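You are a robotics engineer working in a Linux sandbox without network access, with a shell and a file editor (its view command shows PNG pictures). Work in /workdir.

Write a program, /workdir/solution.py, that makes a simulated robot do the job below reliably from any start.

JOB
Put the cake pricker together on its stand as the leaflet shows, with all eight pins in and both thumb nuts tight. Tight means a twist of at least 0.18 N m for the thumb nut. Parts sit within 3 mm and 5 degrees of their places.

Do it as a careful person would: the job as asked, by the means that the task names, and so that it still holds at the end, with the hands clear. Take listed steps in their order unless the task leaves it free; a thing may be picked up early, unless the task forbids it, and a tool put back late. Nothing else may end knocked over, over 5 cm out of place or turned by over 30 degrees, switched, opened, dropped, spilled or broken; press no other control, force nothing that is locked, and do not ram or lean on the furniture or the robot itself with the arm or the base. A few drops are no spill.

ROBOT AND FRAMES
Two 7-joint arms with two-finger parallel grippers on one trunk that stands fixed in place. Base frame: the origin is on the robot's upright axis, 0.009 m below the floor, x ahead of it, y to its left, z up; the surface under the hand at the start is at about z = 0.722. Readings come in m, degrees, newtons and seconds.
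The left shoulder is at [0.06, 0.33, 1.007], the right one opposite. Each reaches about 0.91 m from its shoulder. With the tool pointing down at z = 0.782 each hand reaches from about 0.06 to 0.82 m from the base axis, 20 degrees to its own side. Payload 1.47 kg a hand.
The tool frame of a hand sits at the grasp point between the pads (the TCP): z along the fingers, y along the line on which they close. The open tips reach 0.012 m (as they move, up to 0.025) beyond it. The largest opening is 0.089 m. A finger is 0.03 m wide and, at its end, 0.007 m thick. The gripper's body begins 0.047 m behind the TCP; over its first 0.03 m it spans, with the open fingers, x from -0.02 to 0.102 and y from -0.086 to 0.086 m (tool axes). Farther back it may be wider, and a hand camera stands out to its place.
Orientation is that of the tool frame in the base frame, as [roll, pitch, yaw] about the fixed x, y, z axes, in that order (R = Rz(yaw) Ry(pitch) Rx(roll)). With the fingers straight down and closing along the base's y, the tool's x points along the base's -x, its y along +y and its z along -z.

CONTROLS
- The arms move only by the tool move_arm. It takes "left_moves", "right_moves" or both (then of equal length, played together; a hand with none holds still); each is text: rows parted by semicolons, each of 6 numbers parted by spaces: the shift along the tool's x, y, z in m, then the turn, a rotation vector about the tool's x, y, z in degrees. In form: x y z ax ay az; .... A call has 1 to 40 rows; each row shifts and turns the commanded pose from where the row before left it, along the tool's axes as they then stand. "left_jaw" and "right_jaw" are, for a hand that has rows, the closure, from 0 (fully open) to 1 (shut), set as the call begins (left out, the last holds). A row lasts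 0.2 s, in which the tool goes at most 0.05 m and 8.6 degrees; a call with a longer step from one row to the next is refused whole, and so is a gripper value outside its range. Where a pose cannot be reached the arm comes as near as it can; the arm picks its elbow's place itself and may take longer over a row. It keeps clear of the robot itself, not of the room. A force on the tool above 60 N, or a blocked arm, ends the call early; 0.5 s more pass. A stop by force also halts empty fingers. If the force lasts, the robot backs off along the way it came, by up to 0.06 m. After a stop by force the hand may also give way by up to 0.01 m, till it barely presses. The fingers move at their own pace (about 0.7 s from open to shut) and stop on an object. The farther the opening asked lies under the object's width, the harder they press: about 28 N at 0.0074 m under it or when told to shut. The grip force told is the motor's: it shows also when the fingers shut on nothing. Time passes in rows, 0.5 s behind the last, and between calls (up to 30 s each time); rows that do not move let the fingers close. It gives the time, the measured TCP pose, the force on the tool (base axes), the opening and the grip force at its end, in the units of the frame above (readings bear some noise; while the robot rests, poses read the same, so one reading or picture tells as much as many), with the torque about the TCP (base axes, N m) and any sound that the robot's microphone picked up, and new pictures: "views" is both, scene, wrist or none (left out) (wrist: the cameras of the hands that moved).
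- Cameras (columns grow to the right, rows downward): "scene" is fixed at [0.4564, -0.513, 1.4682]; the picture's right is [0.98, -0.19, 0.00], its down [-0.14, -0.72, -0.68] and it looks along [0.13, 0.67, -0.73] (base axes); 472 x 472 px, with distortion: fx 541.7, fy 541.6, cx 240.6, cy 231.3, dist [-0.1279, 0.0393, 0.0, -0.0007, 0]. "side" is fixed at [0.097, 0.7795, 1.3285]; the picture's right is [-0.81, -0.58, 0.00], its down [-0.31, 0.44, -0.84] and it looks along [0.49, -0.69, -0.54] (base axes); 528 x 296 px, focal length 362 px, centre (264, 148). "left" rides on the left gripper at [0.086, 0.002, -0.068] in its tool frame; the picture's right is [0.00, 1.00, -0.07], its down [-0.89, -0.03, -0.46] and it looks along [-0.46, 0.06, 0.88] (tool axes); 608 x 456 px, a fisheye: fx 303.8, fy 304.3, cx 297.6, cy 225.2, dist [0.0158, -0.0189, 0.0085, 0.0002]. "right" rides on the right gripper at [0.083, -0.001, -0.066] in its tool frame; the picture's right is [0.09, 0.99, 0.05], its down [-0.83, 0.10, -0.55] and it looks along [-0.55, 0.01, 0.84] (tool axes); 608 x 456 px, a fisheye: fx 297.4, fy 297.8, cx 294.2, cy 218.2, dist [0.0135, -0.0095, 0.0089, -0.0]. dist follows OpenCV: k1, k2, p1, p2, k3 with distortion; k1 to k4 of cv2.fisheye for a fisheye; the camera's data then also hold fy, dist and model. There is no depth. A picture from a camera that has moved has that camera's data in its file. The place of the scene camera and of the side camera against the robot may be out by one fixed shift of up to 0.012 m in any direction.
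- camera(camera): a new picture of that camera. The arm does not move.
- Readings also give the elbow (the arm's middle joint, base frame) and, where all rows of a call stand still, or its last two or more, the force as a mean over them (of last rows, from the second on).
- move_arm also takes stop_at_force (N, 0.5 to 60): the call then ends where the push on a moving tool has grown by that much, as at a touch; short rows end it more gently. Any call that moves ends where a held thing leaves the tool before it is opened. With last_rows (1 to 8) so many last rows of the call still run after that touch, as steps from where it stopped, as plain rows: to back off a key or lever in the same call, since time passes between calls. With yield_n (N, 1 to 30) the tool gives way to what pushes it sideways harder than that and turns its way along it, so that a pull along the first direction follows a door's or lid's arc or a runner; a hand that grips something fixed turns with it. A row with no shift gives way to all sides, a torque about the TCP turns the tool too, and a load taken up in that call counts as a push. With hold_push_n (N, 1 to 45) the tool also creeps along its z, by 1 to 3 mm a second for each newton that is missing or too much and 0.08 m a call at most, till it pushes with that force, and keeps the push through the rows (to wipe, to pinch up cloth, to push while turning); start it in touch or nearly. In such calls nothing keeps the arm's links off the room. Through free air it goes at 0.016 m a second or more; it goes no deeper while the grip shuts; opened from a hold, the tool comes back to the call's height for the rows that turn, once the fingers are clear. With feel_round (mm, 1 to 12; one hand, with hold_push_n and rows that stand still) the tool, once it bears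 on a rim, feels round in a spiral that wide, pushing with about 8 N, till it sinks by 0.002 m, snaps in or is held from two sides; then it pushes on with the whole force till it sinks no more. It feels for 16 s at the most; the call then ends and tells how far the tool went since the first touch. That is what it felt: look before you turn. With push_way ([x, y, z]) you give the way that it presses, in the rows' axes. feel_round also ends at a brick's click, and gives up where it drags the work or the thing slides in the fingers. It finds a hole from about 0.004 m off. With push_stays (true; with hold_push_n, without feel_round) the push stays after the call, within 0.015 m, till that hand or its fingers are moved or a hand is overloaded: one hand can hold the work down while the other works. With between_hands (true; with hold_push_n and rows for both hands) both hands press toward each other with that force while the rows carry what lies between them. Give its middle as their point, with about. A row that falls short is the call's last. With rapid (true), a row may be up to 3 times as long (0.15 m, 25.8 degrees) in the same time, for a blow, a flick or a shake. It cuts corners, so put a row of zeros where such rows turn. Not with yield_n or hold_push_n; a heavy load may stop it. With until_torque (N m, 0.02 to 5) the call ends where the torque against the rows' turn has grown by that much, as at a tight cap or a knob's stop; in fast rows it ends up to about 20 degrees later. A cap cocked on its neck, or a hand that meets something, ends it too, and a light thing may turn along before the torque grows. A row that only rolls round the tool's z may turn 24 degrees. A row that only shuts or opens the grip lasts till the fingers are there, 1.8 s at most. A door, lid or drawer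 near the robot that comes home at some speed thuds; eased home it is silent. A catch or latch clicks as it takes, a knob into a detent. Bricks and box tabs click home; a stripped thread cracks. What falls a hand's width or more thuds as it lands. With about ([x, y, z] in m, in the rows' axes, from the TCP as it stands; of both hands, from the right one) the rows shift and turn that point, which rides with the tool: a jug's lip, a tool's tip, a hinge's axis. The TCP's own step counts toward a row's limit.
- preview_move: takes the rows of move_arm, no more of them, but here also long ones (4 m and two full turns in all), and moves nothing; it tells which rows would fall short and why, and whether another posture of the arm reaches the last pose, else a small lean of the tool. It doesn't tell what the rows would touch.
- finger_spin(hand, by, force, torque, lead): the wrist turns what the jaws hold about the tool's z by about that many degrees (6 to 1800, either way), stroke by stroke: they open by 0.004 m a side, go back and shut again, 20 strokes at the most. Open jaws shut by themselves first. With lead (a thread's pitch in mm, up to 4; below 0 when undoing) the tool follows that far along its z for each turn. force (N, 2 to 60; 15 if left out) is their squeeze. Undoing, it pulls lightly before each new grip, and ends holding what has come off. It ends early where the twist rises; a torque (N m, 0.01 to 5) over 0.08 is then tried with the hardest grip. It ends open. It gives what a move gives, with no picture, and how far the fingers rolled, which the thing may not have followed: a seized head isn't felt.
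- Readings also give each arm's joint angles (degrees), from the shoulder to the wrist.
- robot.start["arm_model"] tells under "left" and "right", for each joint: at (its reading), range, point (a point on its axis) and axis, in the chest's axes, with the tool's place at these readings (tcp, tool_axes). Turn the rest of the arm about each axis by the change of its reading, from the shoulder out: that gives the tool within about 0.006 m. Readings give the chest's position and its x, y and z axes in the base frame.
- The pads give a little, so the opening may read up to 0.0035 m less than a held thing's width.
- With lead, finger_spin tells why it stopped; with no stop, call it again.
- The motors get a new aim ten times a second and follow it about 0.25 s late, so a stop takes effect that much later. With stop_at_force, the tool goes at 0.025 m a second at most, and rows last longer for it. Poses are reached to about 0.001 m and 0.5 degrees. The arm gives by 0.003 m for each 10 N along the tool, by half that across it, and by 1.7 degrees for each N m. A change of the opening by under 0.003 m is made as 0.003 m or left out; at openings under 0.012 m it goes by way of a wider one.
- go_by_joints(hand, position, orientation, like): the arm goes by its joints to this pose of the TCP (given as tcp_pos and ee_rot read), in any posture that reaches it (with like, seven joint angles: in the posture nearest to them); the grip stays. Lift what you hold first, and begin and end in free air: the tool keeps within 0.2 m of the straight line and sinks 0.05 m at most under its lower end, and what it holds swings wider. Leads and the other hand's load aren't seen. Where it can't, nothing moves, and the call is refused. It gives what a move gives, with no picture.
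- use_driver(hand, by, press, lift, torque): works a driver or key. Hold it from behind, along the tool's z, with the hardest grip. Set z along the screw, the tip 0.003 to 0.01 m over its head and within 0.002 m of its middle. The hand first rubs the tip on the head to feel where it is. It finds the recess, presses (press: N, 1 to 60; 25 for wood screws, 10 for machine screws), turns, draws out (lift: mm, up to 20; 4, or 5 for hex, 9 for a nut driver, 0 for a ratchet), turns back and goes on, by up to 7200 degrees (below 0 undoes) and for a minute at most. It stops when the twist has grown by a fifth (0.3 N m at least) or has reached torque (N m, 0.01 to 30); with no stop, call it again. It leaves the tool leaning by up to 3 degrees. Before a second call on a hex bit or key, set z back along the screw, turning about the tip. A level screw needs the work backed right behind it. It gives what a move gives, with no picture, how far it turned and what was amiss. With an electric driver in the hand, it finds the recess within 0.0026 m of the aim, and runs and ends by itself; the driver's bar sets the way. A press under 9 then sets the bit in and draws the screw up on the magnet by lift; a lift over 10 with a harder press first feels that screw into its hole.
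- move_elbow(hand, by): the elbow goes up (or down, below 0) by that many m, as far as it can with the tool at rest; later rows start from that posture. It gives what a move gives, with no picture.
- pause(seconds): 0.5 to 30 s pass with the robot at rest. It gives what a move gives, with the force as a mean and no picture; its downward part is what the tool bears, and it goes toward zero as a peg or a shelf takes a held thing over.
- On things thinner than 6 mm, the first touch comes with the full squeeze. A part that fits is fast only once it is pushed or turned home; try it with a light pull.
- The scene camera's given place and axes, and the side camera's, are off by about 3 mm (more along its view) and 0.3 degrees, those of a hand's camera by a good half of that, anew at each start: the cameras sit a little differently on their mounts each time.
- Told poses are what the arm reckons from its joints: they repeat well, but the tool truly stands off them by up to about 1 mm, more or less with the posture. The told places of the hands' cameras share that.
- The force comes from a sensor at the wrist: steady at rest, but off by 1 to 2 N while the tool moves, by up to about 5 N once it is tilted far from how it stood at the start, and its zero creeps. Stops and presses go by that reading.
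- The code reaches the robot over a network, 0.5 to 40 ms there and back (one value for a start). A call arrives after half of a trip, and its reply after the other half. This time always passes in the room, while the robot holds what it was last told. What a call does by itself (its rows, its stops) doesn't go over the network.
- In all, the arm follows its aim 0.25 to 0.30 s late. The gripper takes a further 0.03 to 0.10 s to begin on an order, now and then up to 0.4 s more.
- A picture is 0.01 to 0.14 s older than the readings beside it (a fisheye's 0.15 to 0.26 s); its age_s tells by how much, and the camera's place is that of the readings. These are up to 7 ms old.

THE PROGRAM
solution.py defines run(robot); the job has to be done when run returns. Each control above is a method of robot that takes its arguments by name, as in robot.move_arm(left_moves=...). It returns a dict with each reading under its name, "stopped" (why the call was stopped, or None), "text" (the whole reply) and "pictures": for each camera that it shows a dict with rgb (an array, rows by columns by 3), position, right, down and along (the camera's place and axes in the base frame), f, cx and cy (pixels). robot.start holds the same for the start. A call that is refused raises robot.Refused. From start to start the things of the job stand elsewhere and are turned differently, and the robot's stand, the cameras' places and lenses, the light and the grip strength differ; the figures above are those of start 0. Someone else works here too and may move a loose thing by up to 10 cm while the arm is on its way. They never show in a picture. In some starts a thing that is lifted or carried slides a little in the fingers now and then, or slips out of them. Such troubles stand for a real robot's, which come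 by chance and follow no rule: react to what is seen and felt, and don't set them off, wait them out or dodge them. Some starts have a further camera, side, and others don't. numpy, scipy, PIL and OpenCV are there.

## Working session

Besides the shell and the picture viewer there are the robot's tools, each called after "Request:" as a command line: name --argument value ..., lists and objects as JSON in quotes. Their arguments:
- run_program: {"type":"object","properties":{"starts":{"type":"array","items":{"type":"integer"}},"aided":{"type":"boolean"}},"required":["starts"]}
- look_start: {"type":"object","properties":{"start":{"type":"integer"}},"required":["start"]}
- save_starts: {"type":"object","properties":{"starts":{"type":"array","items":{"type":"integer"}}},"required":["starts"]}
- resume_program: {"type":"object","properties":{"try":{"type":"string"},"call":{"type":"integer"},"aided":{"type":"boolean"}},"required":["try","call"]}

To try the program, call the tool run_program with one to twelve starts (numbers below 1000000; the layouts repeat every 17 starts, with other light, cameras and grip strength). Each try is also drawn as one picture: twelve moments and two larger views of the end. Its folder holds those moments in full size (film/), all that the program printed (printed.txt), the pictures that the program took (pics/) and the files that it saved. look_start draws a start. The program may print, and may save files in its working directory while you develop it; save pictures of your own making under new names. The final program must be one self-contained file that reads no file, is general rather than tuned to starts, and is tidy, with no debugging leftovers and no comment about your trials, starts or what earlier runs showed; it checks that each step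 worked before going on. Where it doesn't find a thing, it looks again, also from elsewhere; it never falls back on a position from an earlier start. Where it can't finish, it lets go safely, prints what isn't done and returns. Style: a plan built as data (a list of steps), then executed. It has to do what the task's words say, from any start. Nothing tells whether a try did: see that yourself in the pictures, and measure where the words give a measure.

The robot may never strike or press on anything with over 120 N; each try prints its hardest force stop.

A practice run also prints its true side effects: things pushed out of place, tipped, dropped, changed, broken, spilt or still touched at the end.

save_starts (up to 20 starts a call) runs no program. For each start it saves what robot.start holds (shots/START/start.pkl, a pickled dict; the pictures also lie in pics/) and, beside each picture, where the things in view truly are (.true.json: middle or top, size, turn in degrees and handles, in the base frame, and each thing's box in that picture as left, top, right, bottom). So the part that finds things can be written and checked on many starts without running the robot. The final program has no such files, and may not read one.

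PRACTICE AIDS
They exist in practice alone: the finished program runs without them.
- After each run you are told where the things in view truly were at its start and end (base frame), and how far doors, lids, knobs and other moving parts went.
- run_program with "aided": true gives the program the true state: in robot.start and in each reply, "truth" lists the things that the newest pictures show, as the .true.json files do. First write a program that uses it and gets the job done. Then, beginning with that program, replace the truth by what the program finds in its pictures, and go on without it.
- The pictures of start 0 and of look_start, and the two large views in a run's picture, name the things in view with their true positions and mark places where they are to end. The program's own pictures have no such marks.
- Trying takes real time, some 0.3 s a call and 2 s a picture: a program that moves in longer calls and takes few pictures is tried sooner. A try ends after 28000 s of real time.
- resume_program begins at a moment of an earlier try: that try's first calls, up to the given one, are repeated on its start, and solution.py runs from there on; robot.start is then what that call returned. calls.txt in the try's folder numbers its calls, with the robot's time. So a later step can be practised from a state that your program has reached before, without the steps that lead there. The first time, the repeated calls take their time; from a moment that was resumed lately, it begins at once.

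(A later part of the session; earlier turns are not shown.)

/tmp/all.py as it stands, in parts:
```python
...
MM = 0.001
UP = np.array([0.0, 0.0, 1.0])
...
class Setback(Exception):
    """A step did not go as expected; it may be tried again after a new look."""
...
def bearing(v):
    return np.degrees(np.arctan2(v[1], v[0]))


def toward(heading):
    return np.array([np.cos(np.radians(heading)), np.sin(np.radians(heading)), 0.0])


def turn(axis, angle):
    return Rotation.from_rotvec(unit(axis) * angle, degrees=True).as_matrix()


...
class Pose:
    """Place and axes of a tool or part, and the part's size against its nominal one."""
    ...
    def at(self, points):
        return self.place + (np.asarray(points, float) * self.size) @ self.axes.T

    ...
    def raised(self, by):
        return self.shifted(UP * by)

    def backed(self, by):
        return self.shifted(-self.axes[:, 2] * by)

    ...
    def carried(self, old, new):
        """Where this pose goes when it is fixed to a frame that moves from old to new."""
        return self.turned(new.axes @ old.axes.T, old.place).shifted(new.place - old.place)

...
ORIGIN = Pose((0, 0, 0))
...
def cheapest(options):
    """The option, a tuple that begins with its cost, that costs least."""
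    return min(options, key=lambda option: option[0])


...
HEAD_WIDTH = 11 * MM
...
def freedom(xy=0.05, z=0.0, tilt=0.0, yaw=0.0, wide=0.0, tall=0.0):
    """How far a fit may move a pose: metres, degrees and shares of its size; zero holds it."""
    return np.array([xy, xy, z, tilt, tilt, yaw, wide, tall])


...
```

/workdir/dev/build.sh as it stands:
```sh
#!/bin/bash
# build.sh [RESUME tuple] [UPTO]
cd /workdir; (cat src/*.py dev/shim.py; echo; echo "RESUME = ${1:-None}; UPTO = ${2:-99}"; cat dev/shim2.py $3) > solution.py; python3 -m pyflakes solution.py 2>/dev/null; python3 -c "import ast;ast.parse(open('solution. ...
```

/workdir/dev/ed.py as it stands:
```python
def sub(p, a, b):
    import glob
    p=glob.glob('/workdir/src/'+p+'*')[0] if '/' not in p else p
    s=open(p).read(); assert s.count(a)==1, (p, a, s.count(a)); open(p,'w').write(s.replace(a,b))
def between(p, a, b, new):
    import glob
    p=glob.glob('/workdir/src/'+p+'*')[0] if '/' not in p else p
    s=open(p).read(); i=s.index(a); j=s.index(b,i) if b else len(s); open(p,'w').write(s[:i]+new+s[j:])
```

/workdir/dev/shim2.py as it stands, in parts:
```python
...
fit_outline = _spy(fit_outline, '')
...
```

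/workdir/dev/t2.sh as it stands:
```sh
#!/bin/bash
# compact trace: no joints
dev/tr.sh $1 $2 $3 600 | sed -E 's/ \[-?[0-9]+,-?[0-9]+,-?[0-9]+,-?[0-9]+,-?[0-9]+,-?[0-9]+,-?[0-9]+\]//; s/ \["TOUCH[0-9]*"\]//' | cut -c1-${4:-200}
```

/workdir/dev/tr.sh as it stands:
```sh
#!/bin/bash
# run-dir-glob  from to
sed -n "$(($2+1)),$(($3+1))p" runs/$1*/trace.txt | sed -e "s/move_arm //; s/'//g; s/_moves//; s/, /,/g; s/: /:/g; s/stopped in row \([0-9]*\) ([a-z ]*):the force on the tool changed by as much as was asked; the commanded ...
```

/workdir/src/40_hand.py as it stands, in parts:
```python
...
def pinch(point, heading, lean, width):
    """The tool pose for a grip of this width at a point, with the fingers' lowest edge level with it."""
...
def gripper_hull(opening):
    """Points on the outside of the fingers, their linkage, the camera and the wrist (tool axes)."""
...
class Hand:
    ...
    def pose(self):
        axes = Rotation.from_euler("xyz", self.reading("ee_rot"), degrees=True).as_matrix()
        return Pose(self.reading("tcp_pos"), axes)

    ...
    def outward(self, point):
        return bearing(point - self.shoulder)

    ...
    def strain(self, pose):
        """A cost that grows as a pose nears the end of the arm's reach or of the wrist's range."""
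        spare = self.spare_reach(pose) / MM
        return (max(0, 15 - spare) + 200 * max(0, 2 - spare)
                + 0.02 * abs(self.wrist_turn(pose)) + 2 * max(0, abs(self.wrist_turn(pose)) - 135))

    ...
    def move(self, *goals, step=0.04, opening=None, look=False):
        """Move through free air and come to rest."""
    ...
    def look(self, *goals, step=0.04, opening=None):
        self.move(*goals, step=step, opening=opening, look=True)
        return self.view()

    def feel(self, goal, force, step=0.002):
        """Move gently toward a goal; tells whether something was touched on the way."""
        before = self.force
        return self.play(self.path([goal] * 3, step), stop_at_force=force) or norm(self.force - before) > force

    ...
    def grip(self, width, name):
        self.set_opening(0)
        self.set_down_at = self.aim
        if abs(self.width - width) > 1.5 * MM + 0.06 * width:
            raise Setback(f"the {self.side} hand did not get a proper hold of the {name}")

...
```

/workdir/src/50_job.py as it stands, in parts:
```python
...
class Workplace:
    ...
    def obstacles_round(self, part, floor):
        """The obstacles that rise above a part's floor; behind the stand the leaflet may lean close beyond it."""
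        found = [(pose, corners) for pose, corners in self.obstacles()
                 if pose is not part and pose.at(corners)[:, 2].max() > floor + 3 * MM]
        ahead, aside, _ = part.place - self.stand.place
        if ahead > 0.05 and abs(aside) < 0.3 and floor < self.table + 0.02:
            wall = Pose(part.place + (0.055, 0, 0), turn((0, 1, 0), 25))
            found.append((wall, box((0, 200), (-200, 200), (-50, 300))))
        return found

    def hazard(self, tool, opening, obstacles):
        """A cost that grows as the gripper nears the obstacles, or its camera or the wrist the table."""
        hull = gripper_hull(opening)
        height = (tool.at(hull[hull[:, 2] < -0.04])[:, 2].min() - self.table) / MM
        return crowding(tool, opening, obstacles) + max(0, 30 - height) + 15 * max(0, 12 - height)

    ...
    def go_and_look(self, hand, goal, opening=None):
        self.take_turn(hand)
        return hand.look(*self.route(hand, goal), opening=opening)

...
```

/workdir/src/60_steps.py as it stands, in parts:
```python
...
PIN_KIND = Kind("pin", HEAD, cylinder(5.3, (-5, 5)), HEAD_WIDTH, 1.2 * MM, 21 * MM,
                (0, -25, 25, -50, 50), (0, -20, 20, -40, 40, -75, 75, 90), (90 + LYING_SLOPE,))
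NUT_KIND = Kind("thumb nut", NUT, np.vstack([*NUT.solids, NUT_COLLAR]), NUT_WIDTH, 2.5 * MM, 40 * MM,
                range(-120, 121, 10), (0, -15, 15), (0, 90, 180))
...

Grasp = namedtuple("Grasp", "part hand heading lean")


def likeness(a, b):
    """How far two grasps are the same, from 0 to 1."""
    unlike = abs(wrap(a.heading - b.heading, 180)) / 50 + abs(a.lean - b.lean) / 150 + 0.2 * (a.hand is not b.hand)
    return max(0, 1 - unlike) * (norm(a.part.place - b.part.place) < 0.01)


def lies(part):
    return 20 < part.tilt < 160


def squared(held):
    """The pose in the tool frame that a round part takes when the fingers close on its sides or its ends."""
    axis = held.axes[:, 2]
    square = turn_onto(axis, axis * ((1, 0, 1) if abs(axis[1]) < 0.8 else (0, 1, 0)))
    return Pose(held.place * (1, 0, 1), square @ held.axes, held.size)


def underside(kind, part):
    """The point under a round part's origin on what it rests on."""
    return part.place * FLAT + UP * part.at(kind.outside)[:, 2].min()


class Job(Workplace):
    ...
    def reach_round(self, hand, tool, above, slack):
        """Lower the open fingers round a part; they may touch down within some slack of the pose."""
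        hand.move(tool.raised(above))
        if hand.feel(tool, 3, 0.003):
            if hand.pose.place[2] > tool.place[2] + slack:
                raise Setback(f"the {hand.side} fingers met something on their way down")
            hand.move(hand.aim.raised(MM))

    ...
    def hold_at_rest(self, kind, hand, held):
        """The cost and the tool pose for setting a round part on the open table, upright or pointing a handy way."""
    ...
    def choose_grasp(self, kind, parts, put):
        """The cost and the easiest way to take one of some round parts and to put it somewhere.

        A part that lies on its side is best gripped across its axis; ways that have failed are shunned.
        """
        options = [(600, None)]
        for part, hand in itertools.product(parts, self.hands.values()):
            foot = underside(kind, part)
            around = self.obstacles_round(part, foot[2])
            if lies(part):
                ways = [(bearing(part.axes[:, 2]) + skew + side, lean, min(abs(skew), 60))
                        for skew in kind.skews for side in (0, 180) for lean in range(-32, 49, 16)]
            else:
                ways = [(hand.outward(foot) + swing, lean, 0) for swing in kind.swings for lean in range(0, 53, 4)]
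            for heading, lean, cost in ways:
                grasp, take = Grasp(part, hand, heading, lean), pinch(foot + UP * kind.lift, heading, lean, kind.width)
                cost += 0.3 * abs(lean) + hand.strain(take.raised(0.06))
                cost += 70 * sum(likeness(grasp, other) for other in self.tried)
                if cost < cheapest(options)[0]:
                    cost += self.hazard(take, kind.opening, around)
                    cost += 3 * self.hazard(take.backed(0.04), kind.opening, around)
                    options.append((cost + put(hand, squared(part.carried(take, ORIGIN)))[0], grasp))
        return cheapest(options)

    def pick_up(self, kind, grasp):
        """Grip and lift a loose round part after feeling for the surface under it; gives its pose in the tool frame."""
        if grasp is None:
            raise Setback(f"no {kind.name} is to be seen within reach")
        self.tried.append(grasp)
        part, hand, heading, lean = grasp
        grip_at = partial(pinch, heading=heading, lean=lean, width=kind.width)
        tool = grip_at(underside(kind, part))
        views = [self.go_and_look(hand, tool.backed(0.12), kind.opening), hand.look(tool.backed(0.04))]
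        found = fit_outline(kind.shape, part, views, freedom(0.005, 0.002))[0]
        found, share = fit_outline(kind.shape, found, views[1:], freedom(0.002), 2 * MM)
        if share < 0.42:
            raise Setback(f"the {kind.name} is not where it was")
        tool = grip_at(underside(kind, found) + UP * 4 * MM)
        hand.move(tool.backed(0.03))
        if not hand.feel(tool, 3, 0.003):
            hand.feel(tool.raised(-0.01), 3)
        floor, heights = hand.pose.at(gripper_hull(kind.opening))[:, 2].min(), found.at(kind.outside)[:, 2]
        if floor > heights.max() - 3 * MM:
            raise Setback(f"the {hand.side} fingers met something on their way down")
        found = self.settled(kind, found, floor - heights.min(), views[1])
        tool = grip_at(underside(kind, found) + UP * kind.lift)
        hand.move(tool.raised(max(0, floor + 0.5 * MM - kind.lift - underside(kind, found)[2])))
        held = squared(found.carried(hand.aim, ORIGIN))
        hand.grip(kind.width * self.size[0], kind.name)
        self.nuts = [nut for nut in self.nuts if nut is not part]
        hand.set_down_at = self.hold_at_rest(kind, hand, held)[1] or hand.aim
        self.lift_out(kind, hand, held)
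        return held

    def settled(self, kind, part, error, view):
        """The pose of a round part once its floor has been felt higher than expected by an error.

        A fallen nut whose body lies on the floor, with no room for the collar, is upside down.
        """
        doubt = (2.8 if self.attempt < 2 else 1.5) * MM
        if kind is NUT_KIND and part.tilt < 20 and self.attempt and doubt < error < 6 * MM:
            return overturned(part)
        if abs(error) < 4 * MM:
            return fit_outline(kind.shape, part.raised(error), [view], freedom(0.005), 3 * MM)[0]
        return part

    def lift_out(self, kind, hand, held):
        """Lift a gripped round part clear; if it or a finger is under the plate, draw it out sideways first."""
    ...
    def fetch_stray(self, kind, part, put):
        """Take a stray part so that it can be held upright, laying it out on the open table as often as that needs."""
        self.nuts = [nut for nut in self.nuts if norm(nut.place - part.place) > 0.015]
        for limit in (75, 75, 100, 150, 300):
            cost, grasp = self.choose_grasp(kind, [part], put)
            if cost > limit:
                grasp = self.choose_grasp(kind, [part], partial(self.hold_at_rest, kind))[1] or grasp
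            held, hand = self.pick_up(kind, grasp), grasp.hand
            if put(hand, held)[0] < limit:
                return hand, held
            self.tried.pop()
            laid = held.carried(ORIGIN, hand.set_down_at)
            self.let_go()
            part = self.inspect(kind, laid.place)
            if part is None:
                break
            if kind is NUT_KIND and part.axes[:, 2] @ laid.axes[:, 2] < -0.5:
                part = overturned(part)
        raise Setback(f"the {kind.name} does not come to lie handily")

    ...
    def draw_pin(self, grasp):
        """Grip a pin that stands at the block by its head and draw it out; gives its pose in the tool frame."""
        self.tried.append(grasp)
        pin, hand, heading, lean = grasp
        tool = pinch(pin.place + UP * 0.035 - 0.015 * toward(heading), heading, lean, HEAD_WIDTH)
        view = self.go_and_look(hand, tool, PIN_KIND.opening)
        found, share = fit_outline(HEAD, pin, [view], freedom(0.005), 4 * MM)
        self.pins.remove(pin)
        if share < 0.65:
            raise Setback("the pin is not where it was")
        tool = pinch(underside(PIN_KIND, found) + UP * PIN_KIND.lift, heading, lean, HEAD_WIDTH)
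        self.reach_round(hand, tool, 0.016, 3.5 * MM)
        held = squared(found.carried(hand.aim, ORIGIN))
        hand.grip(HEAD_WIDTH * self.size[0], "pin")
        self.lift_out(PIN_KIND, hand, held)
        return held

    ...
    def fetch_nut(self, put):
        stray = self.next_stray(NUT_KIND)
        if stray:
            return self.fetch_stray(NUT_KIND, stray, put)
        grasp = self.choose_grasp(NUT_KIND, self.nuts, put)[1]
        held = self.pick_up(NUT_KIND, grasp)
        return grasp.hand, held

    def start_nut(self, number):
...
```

View /tmp/m.png

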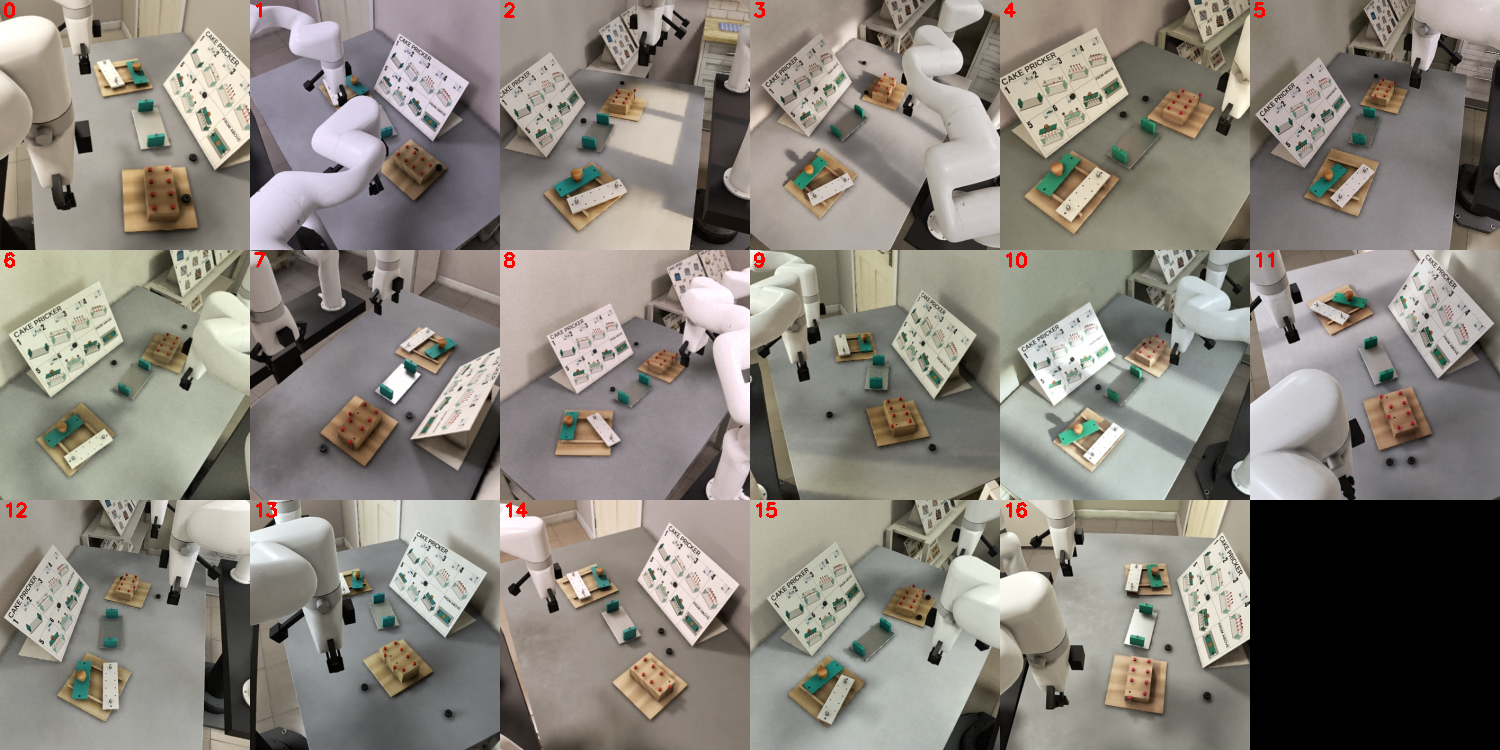

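```bash
cd /workdir/dev; python3 - <<'EOF'
from ed import *
sub('60','''Grasp = namedtuple("Grasp", "part hand heading lean")

''','''# A way to take a round part; the fingers may be shifted toward the heading where room is short.
Grasp = namedtuple("Grasp", "kind part hand heading lean shift")


def grip_pose(grasp, part, rise):
    """The tool pose for a grasp on a part at this pose, with the fingers ending so far above its underside."""
    point = underside(grasp.kind, part) + UP * rise + toward(grasp.heading) * grasp.shift
    return pinch(point, grasp.heading, grasp.lean, grasp.kind.width)

''')
between('60','        options = [(600, None)]','    def settled(','''        options = [(700, None)]
        for part, hand in itertools.product(parts, self.hands.values()):
            around = self.obstacles_round(part, underside(kind, part)[2])
            if lies(part):
                leans, along = range(-32, 49, 16), bearing(part.axes[:, 2])
                headings = [(along + skew + side, min(abs(skew), 60)) for skew in kind.skews for side in (0, 180)]
            else:
                leans, headings = range(0, 53, 4), [(hand.outward(part.place) + swing, 0) for swing in kind.swings]
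            stances = [(lean, 0) for lean in leans] + [(0, 7 * MM), (0, -7 * MM)]
            for (heading, cost), (lean, shift) in itertools.product(headings, stances):
                grasp = Grasp(kind, part, hand, heading, lean, shift)
                take = grip_pose(grasp, part, kind.lift)
                cost += 0.3 * abs(lean) + 4 * abs(shift) / MM + hand.strain(take.raised(0.06))
                cost += 70 * sum(likeness(grasp, other) for other in self.tried)
                if cost < cheapest(options)[0]:
                    cost += self.hazard(take, kind.opening, around)
                    cost += 3 * self.hazard(take.backed(0.04), kind.opening, around)
                    options.append((cost + put(hand, squared(part.carried(take, ORIGIN)))[0], grasp))
        return cheapest(options)

    def pick_up(self, grasp):
        """Grip and lift a loose round part after feeling for the surface under it; gives its pose in the tool frame."""
        self.tried.append(grasp)
        kind, part, hand = grasp[:3]
        tool = grip_pose(grasp, part, 0)
        views = [self.go_and_look(hand, tool.backed(0.12), kind.opening), hand.look(tool.backed(0.04))]
        found = fit_outline(kind.shape, part, views, freedom(0.005, 0.002))[0]
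        found, share = fit_outline(kind.shape, found, views[1:], freedom(0.002), 2 * MM)
        if share < 0.42:
            raise Setback(f"the {kind.name} is not where it was")
        tool = grip_pose(grasp, found, 4 * MM)
        hand.move(tool.backed(0.03))
        if not hand.feel(tool, 3, 0.003):
            hand.feel(tool.raised(-0.01), 3)
        floor, heights = hand.pose.at(gripper_hull(kind.opening))[:, 2].min(), found.at(kind.outside)[:, 2]
        if floor > heights.max() - 3 * MM:
            raise Setback(f"the {hand.side} fingers met something on their way down")
        found = self.settled(kind, found, floor - heights.min(), views[1])
        hand.move(grip_pose(grasp, found, max(kind.lift, floor + 0.5 * MM - underside(kind, found)[2])))
        held = squared(found.carried(hand.aim, ORIGIN))
        hand.grip(kind.width * self.size[0], kind.name)
        self.nuts = [nut for nut in self.nuts if nut is not part]
        hand.set_down_at = self.hold_at_rest(kind, hand, held)[1] or hand.aim
        self.lift_out(kind, hand, held)
        return held

''')
between('60','        for limit in (75, 75','            if put(hand, held)[0] < limit','''        for limit in (75, 75, 100, 150, 300):
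            cost, grasp = self.choose_grasp(kind, [part], put)
            if cost > limit:
                grasp = self.choose_grasp(kind, [part], partial(self.hold_at_rest, kind))[1] or grasp
            if grasp is None:
                raise Setback(f"the fingers cannot get at the {kind.name}")
            hand, held = grasp.hand, self.pick_up(grasp)
''')
sub('60','''        pin, hand, heading, lean = grasp
''','''        _, pin, hand, heading, lean, _ = grasp
''')
sub('60','''        tool = pinch(underside(PIN_KIND, found) + UP * PIN_KIND.lift, heading, lean, HEAD_WIDTH)
        self.reach_round(hand, tool, 0.016, 3.5 * MM)
''','''        self.reach_round(hand, grip_pose(grasp, found, PIN_KIND.lift), 0.016, 3.5 * MM)
''')
sub('60','''        held = self.pick_up(NUT_KIND, grasp)
        return grasp.hand, held
''','''        if grasp is None:
            raise Setback("no thumb nut is to be seen within reach")
        return grasp.hand, self.pick_up(grasp)
''')
sub('50','wall = Pose(part.place + (0.055, 0, 0), turn((0, 1, 0), 25))','wall = Pose(part.place + (max(0.055, 0.13 - ahead), 0, 0), turn((0, 1, 0), 25))')
EOF
cd /workdir; python3 /tmp/g1.py 29_18 29_27 29_22 | grep nut; dev/build.sh None 99 dev/x_drop.py; cp -r src /tmp/src_v4
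```

```text
   nut [ 738. -151.  720.] right h-5 l24 c48   nut [696. -45. 720.] left h19 l12 c339
   nut [757. 213. 725.] left h-19 l20 c12   nut [ 679. -106.  731.] right h-10 l8 c325
   nut [757. -71. 712.] left h-30 l24 c14   nut [885. 136. 711.] left h-13 l36 c23
```

```bash
cd /workdir/dev; python3 - <<'EOF'
from ed import *
sub('60','stances = [(lean, 0) for lean in leans] + [(0, 7 * MM), (0, -7 * MM)]','stances = [(lean, shift * MM) for shift in (0, 6, -6) for lean in leans if abs(lean) < 9 or not shift]')
EOF
cd /workdir; python3 /tmp/g1.py 29_18 29_27 | grep nut; dev/build.sh None 99 dev/x_drop.py
```

```text
   nut [ 738. -151.  720.] right h-5 l24 c48   nut [696. -45. 720.] left h19 l8 c156
   nut [757. 213. 725.] left h-19 l20 c12   nut [ 679. -106.  731.] right h-10 l8 c109
```

Request:
run_program --starts '[18,25,26,27]'

```text
start 18: the program ran to its end; ended at 570 s after 246 calls; force stops 0; side effects: none; picture: runs/039_start18/film.png
truly, at the start (base frame, m): pricker stand middle [0.637, 0.162, 0.733], turned -95.0 degrees; pin plate middle [0.534, 0.414, 0.733], turned 85.0 degrees; pricker pin middle [0.66, -0.036, 0.736], turned 124.0 degrees; pricker pin middle [0.671, -0.073, 0.736], turned 149.0 degrees; pricker pin middle [0.683, -0.11, 0.736], turned 168.0 degrees; pricker pin middle [0.694, -0.147, 0.736], turned 26.0 degrees; pricker pin middle [0.613, -0.05, 0.736], turned -172.0 degrees; pricker pin middle [0.625, -0.087, 0.736], turned 168.0 degrees; pricker pin middle [0.636, -0.124, 0.736], turned 73.0 degrees; pricker pin middle [0.648, -0.161, 0.736], turned -73.0 degrees; pricker cover middle [0.637, 0.408, 0.739], turned 103.0 degrees; thumb nut middle [0.737, -0.15, 0.713], turned 46.0 degrees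; thumb nut middle [0.695, -0.045, 0.713], turned -156.0 degrees; pin board middle [0.649, -0.1, 0.727], turned -73.0 degrees; plate board middle [0.582, 0.399, 0.707], turned -83.0 degrees; pricker leaflet middle [0.842, 0.181, 0.826], turned -79.0 degrees
truly, at the end (base frame, m): pricker stand middle [0.637, 0.162, 0.733], turned -95.0 degrees; pin plate middle [0.637, 0.162, 0.771], turned -95.0 degrees; pricker pin middle [0.657, 0.204, 0.744], turned 170.0 degrees; pricker pin middle [0.65, 0.117, 0.744], turned 155.0 degrees; pricker pin middle [0.527, 0.185, 0.702], turned 109.0 degrees; pricker pin middle [0.621, 0.178, 0.744], turned 64.0 degrees; pricker pin middle [0.655, 0.175, 0.744], turned -110.0 degrees; pricker pin middle [0.652, 0.146, 0.744], turned -156.0 degrees; pricker pin middle [0.624, 0.206, 0.744], turned 71.0 degrees; pricker pin middle [0.619, 0.149, 0.744], turned -46.0 degrees; pricker cover middle [0.637, 0.408, 0.739], turned 103.0 degrees; thumb nut middle [0.737, -0.15, 0.713], turned 46.0 degrees; thumb nut middle [0.695, -0.044, 0.713], turned -156.0 degrees; plate board middle [0.582, 0.399, 0.707], turned -83.0 degrees
Could not put pin 1 into the front row: the left hand was stopped: let fall on purpose.
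   (call 83)
Could not put pin 4 into the front row: the right hand was stopped: stopped in row 9 (right hand): the held thing left the tool; the commanded pose is now the measured one.
   (call 155)
Could not put pin 4 into the front row: the left hand did not reach its pose.
   (call 184)
Could not put pin 4 into the front row: the left hand did not reach its pose.
   (call 196)
Could not put pin 4 into the front row: the left hand did not reach its pose.
   (call 208)
Could not put pin 4 into the front row: the left hand did not reach its pose.
   (call 220)
Could not put pin 4 into the front row: the left hand did not reach its pose.
   (call 232)
Could not put pin 4 into the front row: the left hand did not reach its pose.
   (call 244)
Not done: put pin 4 into the front row; put the cover on the pins; screw on thumb nut 1; screw on thumb nut 2; tighten thumb nut 1; tighten thumb nut 2; take the hands clear.

start 25: the program ran to its end; ended at 1688 s after 627 calls; force stops 0; side effects: none; picture: runs/039_start25/film.png
truly, at the start (base frame, m): pricker stand middle [0.631, 0.156, 0.79], turned -85.0 degrees; pin plate middle [0.564, 0.423, 0.792], turned 165.0 degrees; pricker pin middle [0.692, -0.019, 0.793], turned 67.0 degrees; pricker pin middle [0.681, -0.075, 0.793], turned -20.0 degrees; pricker pin middle [0.686, -0.113, 0.793], turned -89.0 degrees; pricker pin middle [0.69, -0.152, 0.793], turned 19.0 degrees; pricker pin middle [0.629, -0.041, 0.793], turned -89.0 degrees; pricker pin middle [0.633, -0.08, 0.793], turned -132.0 degrees; pricker pin middle [0.622, -0.132, 0.793], turned 60.0 degrees; pricker pin middle [0.623, -0.172, 0.791], turned 72.0 degrees; pricker cover middle [0.68, 0.501, 0.799], turned 131.0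 degrees; thumb nut middle [0.719, 0.208, 0.762], turned 54.0 degrees; thumb nut middle [0.899, -0.169, 0.762], turned -31.0 degrees; pin board middle [0.655, -0.097, 0.783], turned -84.0 degrees; plate board middle [0.618, 0.468, 0.765], turned -48.0 degrees
truly, at the end (base frame, m): pricker stand middle [0.639, 0.154, 0.79], turned -87.0 degrees; pin plate middle [0.64, 0.153, 0.828], turned 93.0 degrees; pricker pin middle [0.621, 0.196, 0.801], turned -47.0 degrees; pricker pin middle [0.575, 0.106, 0.763], turned 75.0 degrees; pricker pin middle [0.624, 0.138, 0.801], turned -100.0 degrees; pricker pin middle [0.654, 0.198, 0.801], turned 138.0 degrees; pricker pin middle [0.395, -0.49, 0.758], turned 166.0 degrees; pricker cover middle [0.639, 0.154, 0.853], turned 93.0 degrees; thumb nut middle [0.637, 0.219, 0.843], turned 139.0 degrees; thumb nut middle [0.643, 0.087, 0.843], turned 102.0 degrees; plate board middle [0.618, 0.468, 0.765], turned -48.0 degrees
Could not put pin 1 into the back row: the left hand was stopped: let fall on purpose.
   (call 31)
Could not put pin 1 into the back row: the right hand was stopped: stopped in row 6 (right hand): the held thing left the tool; the commanded pose is now the measured one.
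   (call 107)
Could not put pin 1 into the back row: the pin is not where it was.
   (call 124)
Could not put pin 2 into the front row: the right hand was stopped: let fall on purpose.
   (call 248)
Could not put pin 2 into the front row: the left fingers met something on their way down.
   (call 280)
Could not put pin 3 into the front row: no pin is to be seen within reach.
   (call 318)
Could not put pin 3 into the front row: no pin is to be seen within reach.
   (call 346)
Could not put pin 3 into the front row: no pin is to be seen within reach.
   (call 367)
Could not put pin 3 into the front row: no pin is to be seen within reach.
   (call 388)
Could not put pin 3 into the front row: no pin is to be seen within reach.
   (call 418)
Could not put pin 4 into the front row: no pin is to be seen within reach.
   (call 459)
Could not put pin 4 into the front row: no pin is to be seen within reach.
   (call 479)
Thumb nut 1 took a mean twist of 0.27 N m over its last 40 degrees.
Thumb nut 2 took a mean twist of 0.29 N m over its last 40 degrees.
The cake pricker is put together.

start 26: the program ran to its end; ended at 1182 s after 453 calls; force stops 0; side effects: none; picture: runs/039_start26/film.png
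truly, at the start (base frame, m): pricker stand middle [0.684, 0.073, 0.824], turned -115.0 degrees; pin plate middle [0.599, 0.359, 0.823], turned 82.0 degrees; pricker pin middle [0.69, -0.166, 0.827], turned -107.0 degrees; pricker pin middle [0.685, -0.206, 0.827], turned 133.0 degrees; pricker pin middle [0.679, -0.246, 0.827], turned -77.0 degrees; pricker pin middle [0.673, -0.286, 0.827], turned -126.0 degrees; pricker pin middle [0.64, -0.159, 0.827], turned -171.0 degrees; pricker pin middle [0.612, -0.207, 0.825], turned -35.0 degrees; pricker pin middle [0.61, -0.251, 0.827], turned -111.0 degrees; pricker pin middle [0.604, -0.285, 0.827], turned -81.0 degrees; pricker cover middle [0.716, 0.337, 0.831], turned -102.0 degrees; thumb nut middle [0.719, -0.386, 0.793], turned 114.0 degrees; thumb nut middle [0.414, -0.089, 0.793], turned -115.0 degrees; pin board middle [0.652, -0.222, 0.817], turned -98.0 degrees
truly, at the end (base frame, m): pricker stand middle [0.685, 0.07, 0.824], turned -116.0 degrees; pin plate middle [0.685, 0.07, 0.866], turned 64.0 degrees; pricker pin middle [0.677, 0.091, 0.836], turned -100.0 degrees; pricker pin middle [0.681, 0.022, 0.836], turned 169.0 degrees; pricker pin middle [0.707, 0.076, 0.836], turned -41.0 degrees; pricker pin middle [0.694, 0.048, 0.836], turned -105.0 degrees; pricker pin middle [0.678, 0.189, 0.794], turned 178.0 degrees; pricker pin middle [0.523, -0.194, 0.789], turned -159.0 degrees; pricker pin middle [0.69, 0.118, 0.836], turned -81.0 degrees; pricker pin middle [0.721, 0.103, 0.836], turned -45.0 degrees; pricker cover middle [0.716, 0.337, 0.831], turned -102.0 degrees; thumb nut middle [0.719, -0.386, 0.793], turned 114.0 degrees; thumb nut middle [0.414, -0.089, 0.793], turned -115.0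 degrees; plate board middle [0.665, 0.348, 0.795], turned -102.0 degrees
Could not put pin 1 into the back row: the left hand was stopped: let fall on purpose.
   (call 46)
Could not put pin 1 into the front row: the left hand was stopped: let fall on purpose.
   (call 147)
Could not put pin 1 into the front row: the left hand did not get a proper hold of the pin.
   (call 178)
Could not put pin 3 into the front row: the right hand was stopped: let fall on purpose.
   (call 244)
Could not put pin 3 into the front row: the left hand did not get a proper hold of the pin.
   (call 275)
Could not put pin 3 into the front row: the right hand did not get a proper hold of the pin.
   (call 315)
Could not put pin 3 into the front row: the left hand did not get a proper hold of the pin.
   (call 346)
Could not put pin 3 into the front row: the right hand did not get a proper hold of the pin.
   (call 388)
Could not put pin 3 into the front row: the left fingers met something on their way down.
   (call 417)
Could not put pin 3 into the front row: the left hand did not get a proper hold of the pin.
   (call 449)
Not done: put pin 3 into the front row; put pin 4 into the front row; put the cover on the pins; screw on thumb nut 1; screw on thumb nut 2; tighten thumb nut 1; tighten thumb nut 2; take the hands clear.

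start 27: the program ran to its end; ended at 1376 s after 568 calls; force stops 0; side effects: sp pin1 on the floor; picture: runs/039_start27/film.png
truly, at the start (base frame, m): pricker stand middle [0.653, 0.155, 0.742], turned -100.0 degrees; pin plate middle [0.591, 0.439, 0.742], turned -100.0 degrees; pricker pin middle [0.661, -0.017, 0.746], turned -100.0 degrees; pricker pin middle [0.654, -0.056, 0.746], turned -143.0 degrees; pricker pin middle [0.648, -0.094, 0.746], turned -132.0 degrees; pricker pin middle [0.637, -0.149, 0.746], turned -141.0 degrees; pricker pin middle [0.613, -0.009, 0.746], turned -100.0 degrees; pricker pin middle [0.606, -0.048, 0.746], turned -16.0 degrees; pricker pin middle [0.6, -0.086, 0.746], turned -42.0 degrees; pricker pin middle [0.594, -0.124, 0.746], turned 43.0 degrees; pricker cover middle [0.705, 0.444, 0.749], turned 56.0 degrees; thumb nut middle [0.756, 0.212, 0.714], turned -86.0 degrees; thumb nut middle [0.678, -0.107, 0.722], turned 28.0 degrees; pin board middle [0.622, -0.07, 0.736], turned -100.0 degrees
truly, at the end (base frame, m): pricker stand middle [0.653, 0.155, 0.742], turned -100.0 degrees; pin plate middle [0.653, 0.156, 0.781], turned 80.0 degrees; pricker pin middle [0.667, 0.139, 0.754], turned -115.0 degrees; pricker pin middle [0.034, 0.752, 0.01], turned 170.0 degrees; pricker pin middle [0.634, 0.145, 0.754], turned -114.0 degrees; pricker pin middle [0.677, 0.196, 0.754], turned -145.0 degrees; pricker pin middle [0.672, 0.167, 0.754], turned -117.0 degrees; pricker pin middle [0.644, 0.202, 0.754], turned 34.0 degrees; pricker pin middle [0.662, 0.11, 0.754], turned -55.0 degrees; pricker pin middle [0.64, 0.173, 0.754], turned 47.0 degrees; pricker cover middle [0.705, 0.444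, 0.749], turned 56.0 degrees; thumb nut middle [0.756, 0.212, 0.714], turned -86.0 degrees; thumb nut middle [0.678, -0.107, 0.722], turned 28.0 degrees; plate board middle [0.662, 0.44, 0.716], turned -100.0 degrees
Could not put the pin plate on the stand: the left hand was stopped: stopped in row 17 (left hand): the held thing left the tool; the commanded pose is now the measured one.
   (call 22)
Could not put pin 1 into the back row: the left hand was stopped: let fall on purpose.
   (call 54)
Could not put pin 2 into the back row: the left hand was stopped: let fall on purpose.
   (call 130)
Could not put pin 3 into the front row: the left hand was stopped: let fall on purpose.
   (call 231)
Could not put pin 3 into the front row: the pin does not sit in its hole.
   (call 261)
Could not put pin 3 into the front row: the pin does not sit in its hole.
   (call 361)
Could not put pin 4 into the front row: the left hand did not reach its pose.
   (call 399)
Could not let go: the left hand did not reach its pose.
   (call 402)
Could not put pin 4 into the front row: no pin is to be seen within reach.
   (call 426)
Could not let go: the left hand did not reach its pose.
   (call 429)
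Could not put pin 4 into the front row: no pin is to be seen within reach.
   (call 454)
Could not let go: the left hand did not reach its pose.
   (call 457)
Could not put pin 4 into the front row: no pin is to be seen within reach.
   (call 481)
Could not let go: the left hand did not reach its pose.
   (call 484)
Could not put pin 4 into the front row: no pin is to be seen within reach.
   (call 508)
Could not let go: the left hand did not reach its pose.
   (call 511)
Could not put pin 4 into the front row: no pin is to be seen within reach.
   (call 536)
Could not let go: the left hand did not reach its pose.
   (call 539)
Could not put pin 4 into the front row: no pin is to be seen within reach.
   (call 563)
Could not let go: the left hand did not reach its pose.
   (call 566)
Not done: put pin 4 into the front row; put the cover on the pins; screw on thumb nut 1; screw on thumb nut 2; tighten thumb nut 1; tighten thumb nut 2; take the hands clear.
```

```bash
cd /workdir; cat > dev/n.sh <<'EOF'
#!/bin/bash
# notes between two calls, compact
awk -v a=$2 -v b=$3 '$1>=a && $1<=b' /workdir/runs/$1/notes.txt | grep -v " parts \|track_stand" | sed -E 's/ +/ /g; s/\[ /[/g; s/ y0.00 t0.0//' | awk '!($2=="pick_up" && s[$1]++)' | uniq | cut -c1-${4:-130}
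EOF
chmod +x dev/n.sh; echo == 18; dev/n.sh 039_start18 155 196; dev/t2.sh 039_start18 179 184 170; dev/tr.sh 039_start18 181 184 600 | grep -oE '\[-?[0-9]+(,-?[0-9]+){6}\].*' | cut -c1-150; echo == 25; dev/n.sh 039_start25 31 126; dev/n.sh 039_start25 248 346
```

```text
== 18
155 FAILED put pin 4 into the front row
163 stock True table 0.6985 [637.3 161.2 756.2] y85.49 t0.0 0 [[544, 134, 707]] 2
167 shaft [543.3 134.2 704.7] h114.0 s-6.8 q0.742
167 shaft [543.3 134.2 704.7] h114.0 s-4.8 q0.738
167 grasp c86 [543.3 134.2 704.7] y-66.00 t85.2 right h-66 l-16
167 grasp c10 [543.3 134.2 704.7] y-66.00 t85.2 left h-66 l0
169 pick_up [543.3 134. 704.3] y-66.00 t85.2 d [0. -0.2 -0.4] q1.00
172 settled [543.2 134.5 703.6] y-66.00 t85.2 d [-0.2 0.4 0. ] q1.00
172 floor error -0.7 t85
184 FAILED put pin 4 into the front row
192 stock True table 0.6985 [637.4 161.3 756.3] y85.44 t0.0 0 [[509, 171, 707]] 2
196 FAILED put pin 4 into the front row
179 {left:3,left_jaw:0.793} 428.0 [0.5069,0.1709,0.7246] [180.0,0.0,-144.6] [0.1,0.4,-0.1] [-0.06,0.01,0.01] 0.0184 0.0  
180 {left:6} 429.7 [0.507,0.171,0.7793] [-179.9,0.0,-144.6] [-0.1,-0.1,-0.2] [0.03,-0.01,0.0] 0.0184 0.1  
181 {left:27,left_jaw:0.0,V} 436.3 [0.3419,0.305,0.8757] [179.7,-24.9,-19.4] [-0.2,0.1,0.4] [-0.01,-0.02,-0.02] 0.0887 0.1  
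182 {left:6,V} 437.0 [0.3406,0.3021,0.8756] [179.8,-24.9,-19.4] [0.0,0.3,-0.3] [-0.05,-0.04,-0.04] 0.0887 0.1  ["left hand out of reach,approached as far as the arm can:r
183 {left:6,V} 437.8 [0.3406,0.3022,0.8756] [179.7,-24.9,-19.4] [0.1,0.3,-0.1] [-0.04,-0.03,-0.04] 0.0887 0.1  ["left hand out of reach,approached as far as the arm can:r
184 {left:6,V} 438.6 [0.3406,0.3022,0.8756] [179.7,-24.9,-19.4] [0.2,0.5,-0.2] [-0.06,-0.01,-0.06] 0.0887 0.0  ["left hand out of reach,approached as far as the arm can:r
[-4,-52,11,180,31,30,-38]  
[-3,-53,11,181,31,30,-38]  ["left hand out of reach,approached as far as the arm can:row 1 (row 1:the arm would meet the robots body; short by 0.032 m
[-3,-53,11,181,31,30,-38]  ["left hand out of reach,approached as far as the arm can:row 1 (row 1:the arm would meet the robots body; short by 0.034 m
[-3,-53,11,181,31,30,-38]  ["left hand out of reach,approached as far as the arm can:row 1 (row 1:the arm would meet the robots body; short by 0.034 m
== 25
31 FAILED put pin 1 into the back row
39 stock True table 0.7549 [631.7 156.4 811.4] y95.26 t0.0 7 [[586, -188, 771]] 2
45 shaft [585.3 -188.2 767.4] h72.0 s-6.8 q0.748
45 shaft [585.3 -188.2 767.4] h73.5 s-4.8 q0.748
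45 grasp c36 [585.3 -188.2 767.4] y-106.50 t85.2 right h-107 l-16
47 pick_up [585.6 -188.7 767.7] y-106.50 t85.2 d [0.3 -0.5 0.2] q1.00
50 settled [585.8 -187.8 767. ] y-106.50 t85.2 d [0.2 0.7 0. ] q1.00
50 floor error -0.7 t85
54 point lean 69.2 -> 74.9 side 5.4 q1.37
106 point lean 74.9 -> 69.0 side 0.3 q1.33
107 FAILED put pin 1 into the back row
115 stock True table 0.7549 [631.6 156.4 811.4] y95.24 t0.0 7 [[548, 18, 778]] 2
120 shaft [524.1 -45.1 772. ] h-108.0 s-20.8 q0.467
120 shaft [524.1 -45.1 772. ] h-103.5 s-4.8 q0.378
120 grasp c34 [524.1 -45.1 772. ] y76.50 t85.2 right h77 l-16
124 pick_up [524.1 -45.1 772. ] y76.50 t85.2 d [0. 0. 0.] q0.00
124 FAILED put pin 1 into the back row
248 FAILED put pin 2 into the front row
256 stock False table 0.7549 [631.5 155.4 811.9] y94.92 t0.0 1 [] 2
264 stock False table 0.7549 [631.6 155.4 812. ] y94.98 t0.0 1 [] 2
272 stock True table 0.7549 [631.7 155.5 812.1] y94.87 t0.0 1 [[401, -466, 762], [615, 102, 766]] 2
276 shaft [615. 101.8 767. ] h6.0 s-6.8 q0.484
276 shaft [615. 101.8 767. ] h4.5 s-4.8 q0.471
276 grasp c174 [615. 101.8 767. ] y-175.50 t85.2 left h4 l48
276 grasp c158 [615. 101.8 767. ] y-175.50 t85.2 left h4 l48
278 pick_up [615.3 102.4 766.7] y-175.50 t85.2 d [0.3 0.6 -0.3] q0.61
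280 FAILED put pin 2 into the front row
291 stock True table 0.7549 [633.4 155.8 812.1] y95.99 t0.0 1 [[651, 135, 790], [650, 179, 877], [655, 102, 789]] 2
303 grasp c10 [685.3 -112.6 817.9] right h19 l16
306 draw_pin [685.3 -112.5 817.9] d [0. 0.1 0. ] q1.00
311 point lean 16.0 -> 15.2 side 0.8 q1.46
318 STEP 8 put pin 3 into the front row
318 grasp c700
318 FAILED put pin 3 into the front row
326 stock True table 0.7549 [633.4 154.8 811.5] y95.91 t0.0 0 [[651, 134, 791], [648, 167, 791], [644, 199, 790], [655, 102, 790],
346 grasp c700
346 FAILED put pin 3 into the front row
```

```bash
cd /workdir; echo == 26; dev/n.sh 039_start26 147 180; dev/n.sh 039_start26 244 346 | grep -v "settled\|s-6.8"; dev/t2.sh 039_start26 175 178 130;  echo == 27; dev/n.sh 039_start27 231 402 | grep -v "settled\|s-6.8"; dev/t2.sh 039_start27 396 402 260
```

```text
== 26
147 FAILED put pin 1 into the front row
155 stock False table 0.7859 [684.7 72.5 848.4] y64.69 t0.0 1 [[560, -217, 802], [679, 171, 802]] 1
165 stock True table 0.7859 [684.6 72.4 848.6] y64.72 t0.0 1 [[559, -217, 801], [679, 171, 802], [610, -251, 857]] 2
171 shaft [678.8 170.5 803. ] h163.5 s-16.8 q0.766
171 shaft [678.8 170.5 803. ] h160.5 s-4.8 q0.705
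171 grasp c284 [678.8 170.5 803. ] y-19.50 t85.2 left h-60 l0
171 grasp c93 [678.8 170.5 803. ] y-19.50 t85.2 left h-40 l48
173 pick_up [678.5 171.1 801.8] y-19.50 t85.2 d [-0.3 0.7 -1.1] q0.96
176 floor error -4.0 t85
178 FAILED put pin 1 into the front row
244 FAILED put pin 3 into the front row
254 stock False table 0.7859 [684.5 70.8 848.7] y64.79 t0.0 0 [[548, -216, 800], [690, 170, 803]] 1
262 stock True table 0.7859 [684.4 71. 848.9] y64.72 t0.0 0 [[549, -216, 799], [689, 171, 805]] 2
268 shaft [688.8 169.5 801.6] h123.0 s-16.8 q0.748
268 shaft [688.8 169.5 801.6] h123.0 s-4.8 q0.631
268 grasp c393 [688.8 169.5 801.6] y-57.00 t85.2 left h-37 l0
268 grasp c99 [688.8 169.5 801.6] y-57.00 t85.2 left h-57 l48
270 pick_up [689.3 170.5 802.6] y-57.00 t85.2 d [0.5 1. 1. ] q0.92
273 floor error -3.8 t85
275 FAILED put pin 3 into the front row
285 stock False table 0.7859 [684.4 70.4 848.6] y64.92 t0.0 0 [[548, -216, 800], [690, 170, 803]] 1
294 stock False table 0.7859 [684.4 70.6 848.5] y64.89 t0.0 0 [[549, -216, 800], [689, 171, 804]] 1
302 stock True table 0.7859 [684.3 70.6 848.4] y64.89 t0.0 0 [[549, -216, 800], [689, 170, 803]] 2
308 shaft [548.3 -216.6 799.2] h142.5 s-12.8 q0.818
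308 shaft [548.3 -216.6 799.2] h144.0 s-4.8 q0.776
308 grasp c68 [548.3 -216.6 799.2] y-36.00 t85.2 right h144 l16
310 pick_up [547.3 -216.2 800.4] y-36.00 t85.2 d [-0.9 0.4 1.2] q0.87
313 floor error -0.8 t85
315 FAILED put pin 3 into the front row
325 stock False table 0.7859 [684.4 70.6 848.5] y65.05 t0.0 0 [[542, -215, 792], [690, 171, 803]] 1
333 stock True table 0.7859 [684.4 70.5 848.7] y64.99 t0.0 0 [[542, -215, 793], [689, 171, 804]] 2
339 shaft [688.6 169.3 801.3] h123.0 s-16.8 q0.744
339 shaft [688.6 169.3 801.3] h126.0 s-4.8 q0.611
339 grasp c457 [688.6 169.3 801.3] y-54.00 t85.2 left h-34 l0
339 grasp c143 [688.6 169.3 801.3] y-54.00 t85.2 left h-54 l48
341 pick_up [689.5 170.6 802.1] y-54.00 t85.2 d [1. 1.3 0.8] q0.94
344 floor error -3.4 t85
346 FAILED put pin 3 into the front row
175 {left:12,saf:3} 470.4 [0.6713,0.1788,0.8288] [-179.6,-47.8,-40.0] [-0.1,0.3,0.2] [-0.02,0.01,-0.03] 0.0204 0.0  
176 {left:8,saf:3} 472.4 [0.6709,0.1785,0.8202] [-179.6,-47.8,-40.0] [-0.5,0.0,0.2] [-0.01,0.0,-0.03] 0.0204 0.1 TOUCH8
177 {left:3} 473.6 [0.6702,0.1784,0.8258] [-179.5,-47.8,-40.0] [0.0,0.3,0.0] [-0.04,0.01,-0.04] 0.0204 0.0  
178 {left:3,left_jaw:1.0} 475.2 [0.6703,0.1784,0.8258] [-179.5,-47.8,-40.0] [-0.1,0.2,0.2] [-0.02,0.0,-0.03] 0.0 22.6  
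== 27
231 FAILED put pin 3 into the front row
241 stock True table 0.7102 [652.9 156.8 767.6] y80.53 t0.0 1 [[634, 145, 780]] 2
245 shaft [633.5 144. 778.3] h6.0 s-84.8 q0.224
245 grasp c95 [633.5 144. 778.3] left h-18 l4
245 grasp c246 [633.5 144. 778.3] left h-18 l44
247 pick_up [633.9 144.3 777.1] d [0.4 0.3 -1.3] q1.00
250 floor error 0.3 t0
254 point lean 44.0 -> 30.7 side -7.6 q0.94
261 FAILED put pin 3 into the front row
270 stock True table 0.7102 [653. 156.8 768.2] y80.51 t0.0 1 [[567, 159, 715]] 2
274 shaft [567. 158.6 713.5] h-163.5 s-4.8 q0.786
274 grasp c106 [567. 158.6 713.5] y16.50 t85.2 left h196 l16
274 grasp c16 [567. 158.6 713.5] y16.50 t85.2 left h16 l16
276 pick_up [566.6 158.6 712.4] y16.50 t85.2 d [-0.4 -0.1 -1. ] q1.00
279 floor error -0.0 t85
291 shaft [524.7 178.9 713.6] h36.0 s-4.8 q0.750
291 grasp c35 [524.7 178.9 713.6] y-144.00 t85.2 left h-144 l-16
293 pick_up [523.7 178.1 714.2] y-144.00 t85.2 d [-0.9 -0.8 0.6] q1.00
296 floor error -1.9 t85
300 point lean 69.2 -> 67.4 side -5.5 q0.93
352 point lean 67.4 -> 60.4 side -6.4 q1.05
361 FAILED put pin 3 into the front row
369 stock True table 0.7102 [654.1 157. 767.9] y80.53 t0.0 1 [[615, 196, 724]] 2
369 grasp c5 [649.1 -92.8 772. ] left h-36 l8
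370 draw_pin [649.4 -94.4 772. ] d [0.3 -1.6 0. ] q1.00
375 point lean 8.0 -> 7.4 side -0.0 q1.36
382 STEP 9 put pin 4 into the front row
386 shaft [615.5 194.7 723.2] h153.0 s-14.8 q0.765
386 shaft [615.5 194.7 723.2] h151.5 s-4.8 q0.602
386 grasp c415 [615.5 194.7 723.2] y-28.50 t85.2 left h-9 l0
386 grasp c62 [615.5 194.7 723.2] y-28.50 t85.2 left h-9 l48
388 pick_up [615.2 195.7 722.3] y-28.50 t85.2 d [-0.3 0.9 -0.9] q0.94
391 floor error -2.1 t85
399 FAILED put pin 4 into the front row
402 FAILED let go
396 {left:7} 881.6 [0.5979,0.1999,0.8058] [-179.9,-47.9,-8.5] [-0.1,0.2,0.0] [-0.02,-0.02,-0.02] 0.0103 28.1  
397 {left:29} 887.0 [0.5718,0.2173,0.9067] [-179.9,-40.0,-107.1] [0.0,0.1,-0.2] [-0.03,-0.01,0.01] 0.0103 27.7  [left hand out of reach,approached as far as the arm can:row 18 (row 18:joint 1,6 at its end (1 is at the shoulder); short by 0.003 m and 4.0 degree
398 {left:8} 887.8 [0.5662,0.2138,0.897] [-179.1,-40.5,-110.6] [0.0,0.1,-0.1] [-0.03,-0.01,0.01] 0.0103 28.1  [left hand out of reach,approached as far as the arm can:row 1 (row 1:joint 1,6 at its end (1 is at the shoulder); short by 0.009 m and 3.0 degrees)]
399 {left:8} 888.5 [0.5618,0.2105,0.8893] [-178.9,-40.8,-113.2] [0.1,-0.1,0.3] [0.02,-0.01,0.0] 0.0103 27.9  [left hand out of reach,approached as far as the arm can:row 1 (row 1:joint 1,6 at its end (1 is at the shoulder); short by 0.008 m and 3.0 degrees)]
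400 {left:13} 889.7 [0.5592,0.2102,0.9063] [-178.7,-40.5,-113.3] [0.2,0.1,-0.2] [-0.02,0.01,-0.01] 0.0103 27.5  [left hand out of reach,approached as far as the arm can:row 3 (row 3:joint 1,6 at its end (1 is at the shoulder); short by 0.008 m and 8.0 degrees)
401 {left:7} 890.4 [0.557,0.2082,0.9005] [-178.2,-40.8,-114.6] [-0.1,0.2,-0.1] [-0.02,-0.02,0.02] 0.0103 28.4  [left hand out of reach,approached as far as the arm can:row 1 (row 1:joint 1,6 at its end (1 is at the shoulder); short by 0.016 m and 5.0 degrees)]
402 {left:7} 891.2 [0.5546,0.2068,0.8952] [-178.2,-40.8,-116.1] [0.1,0.0,0.1] [0.0,-0.01,0.0] 0.0103 28.3  [left hand out of reach,approached as far as the arm can:row 1 (row 1:joint 1,6 at its end (1 is at the shoulder); short by 0.015 m and 5.0 degrees)]
```

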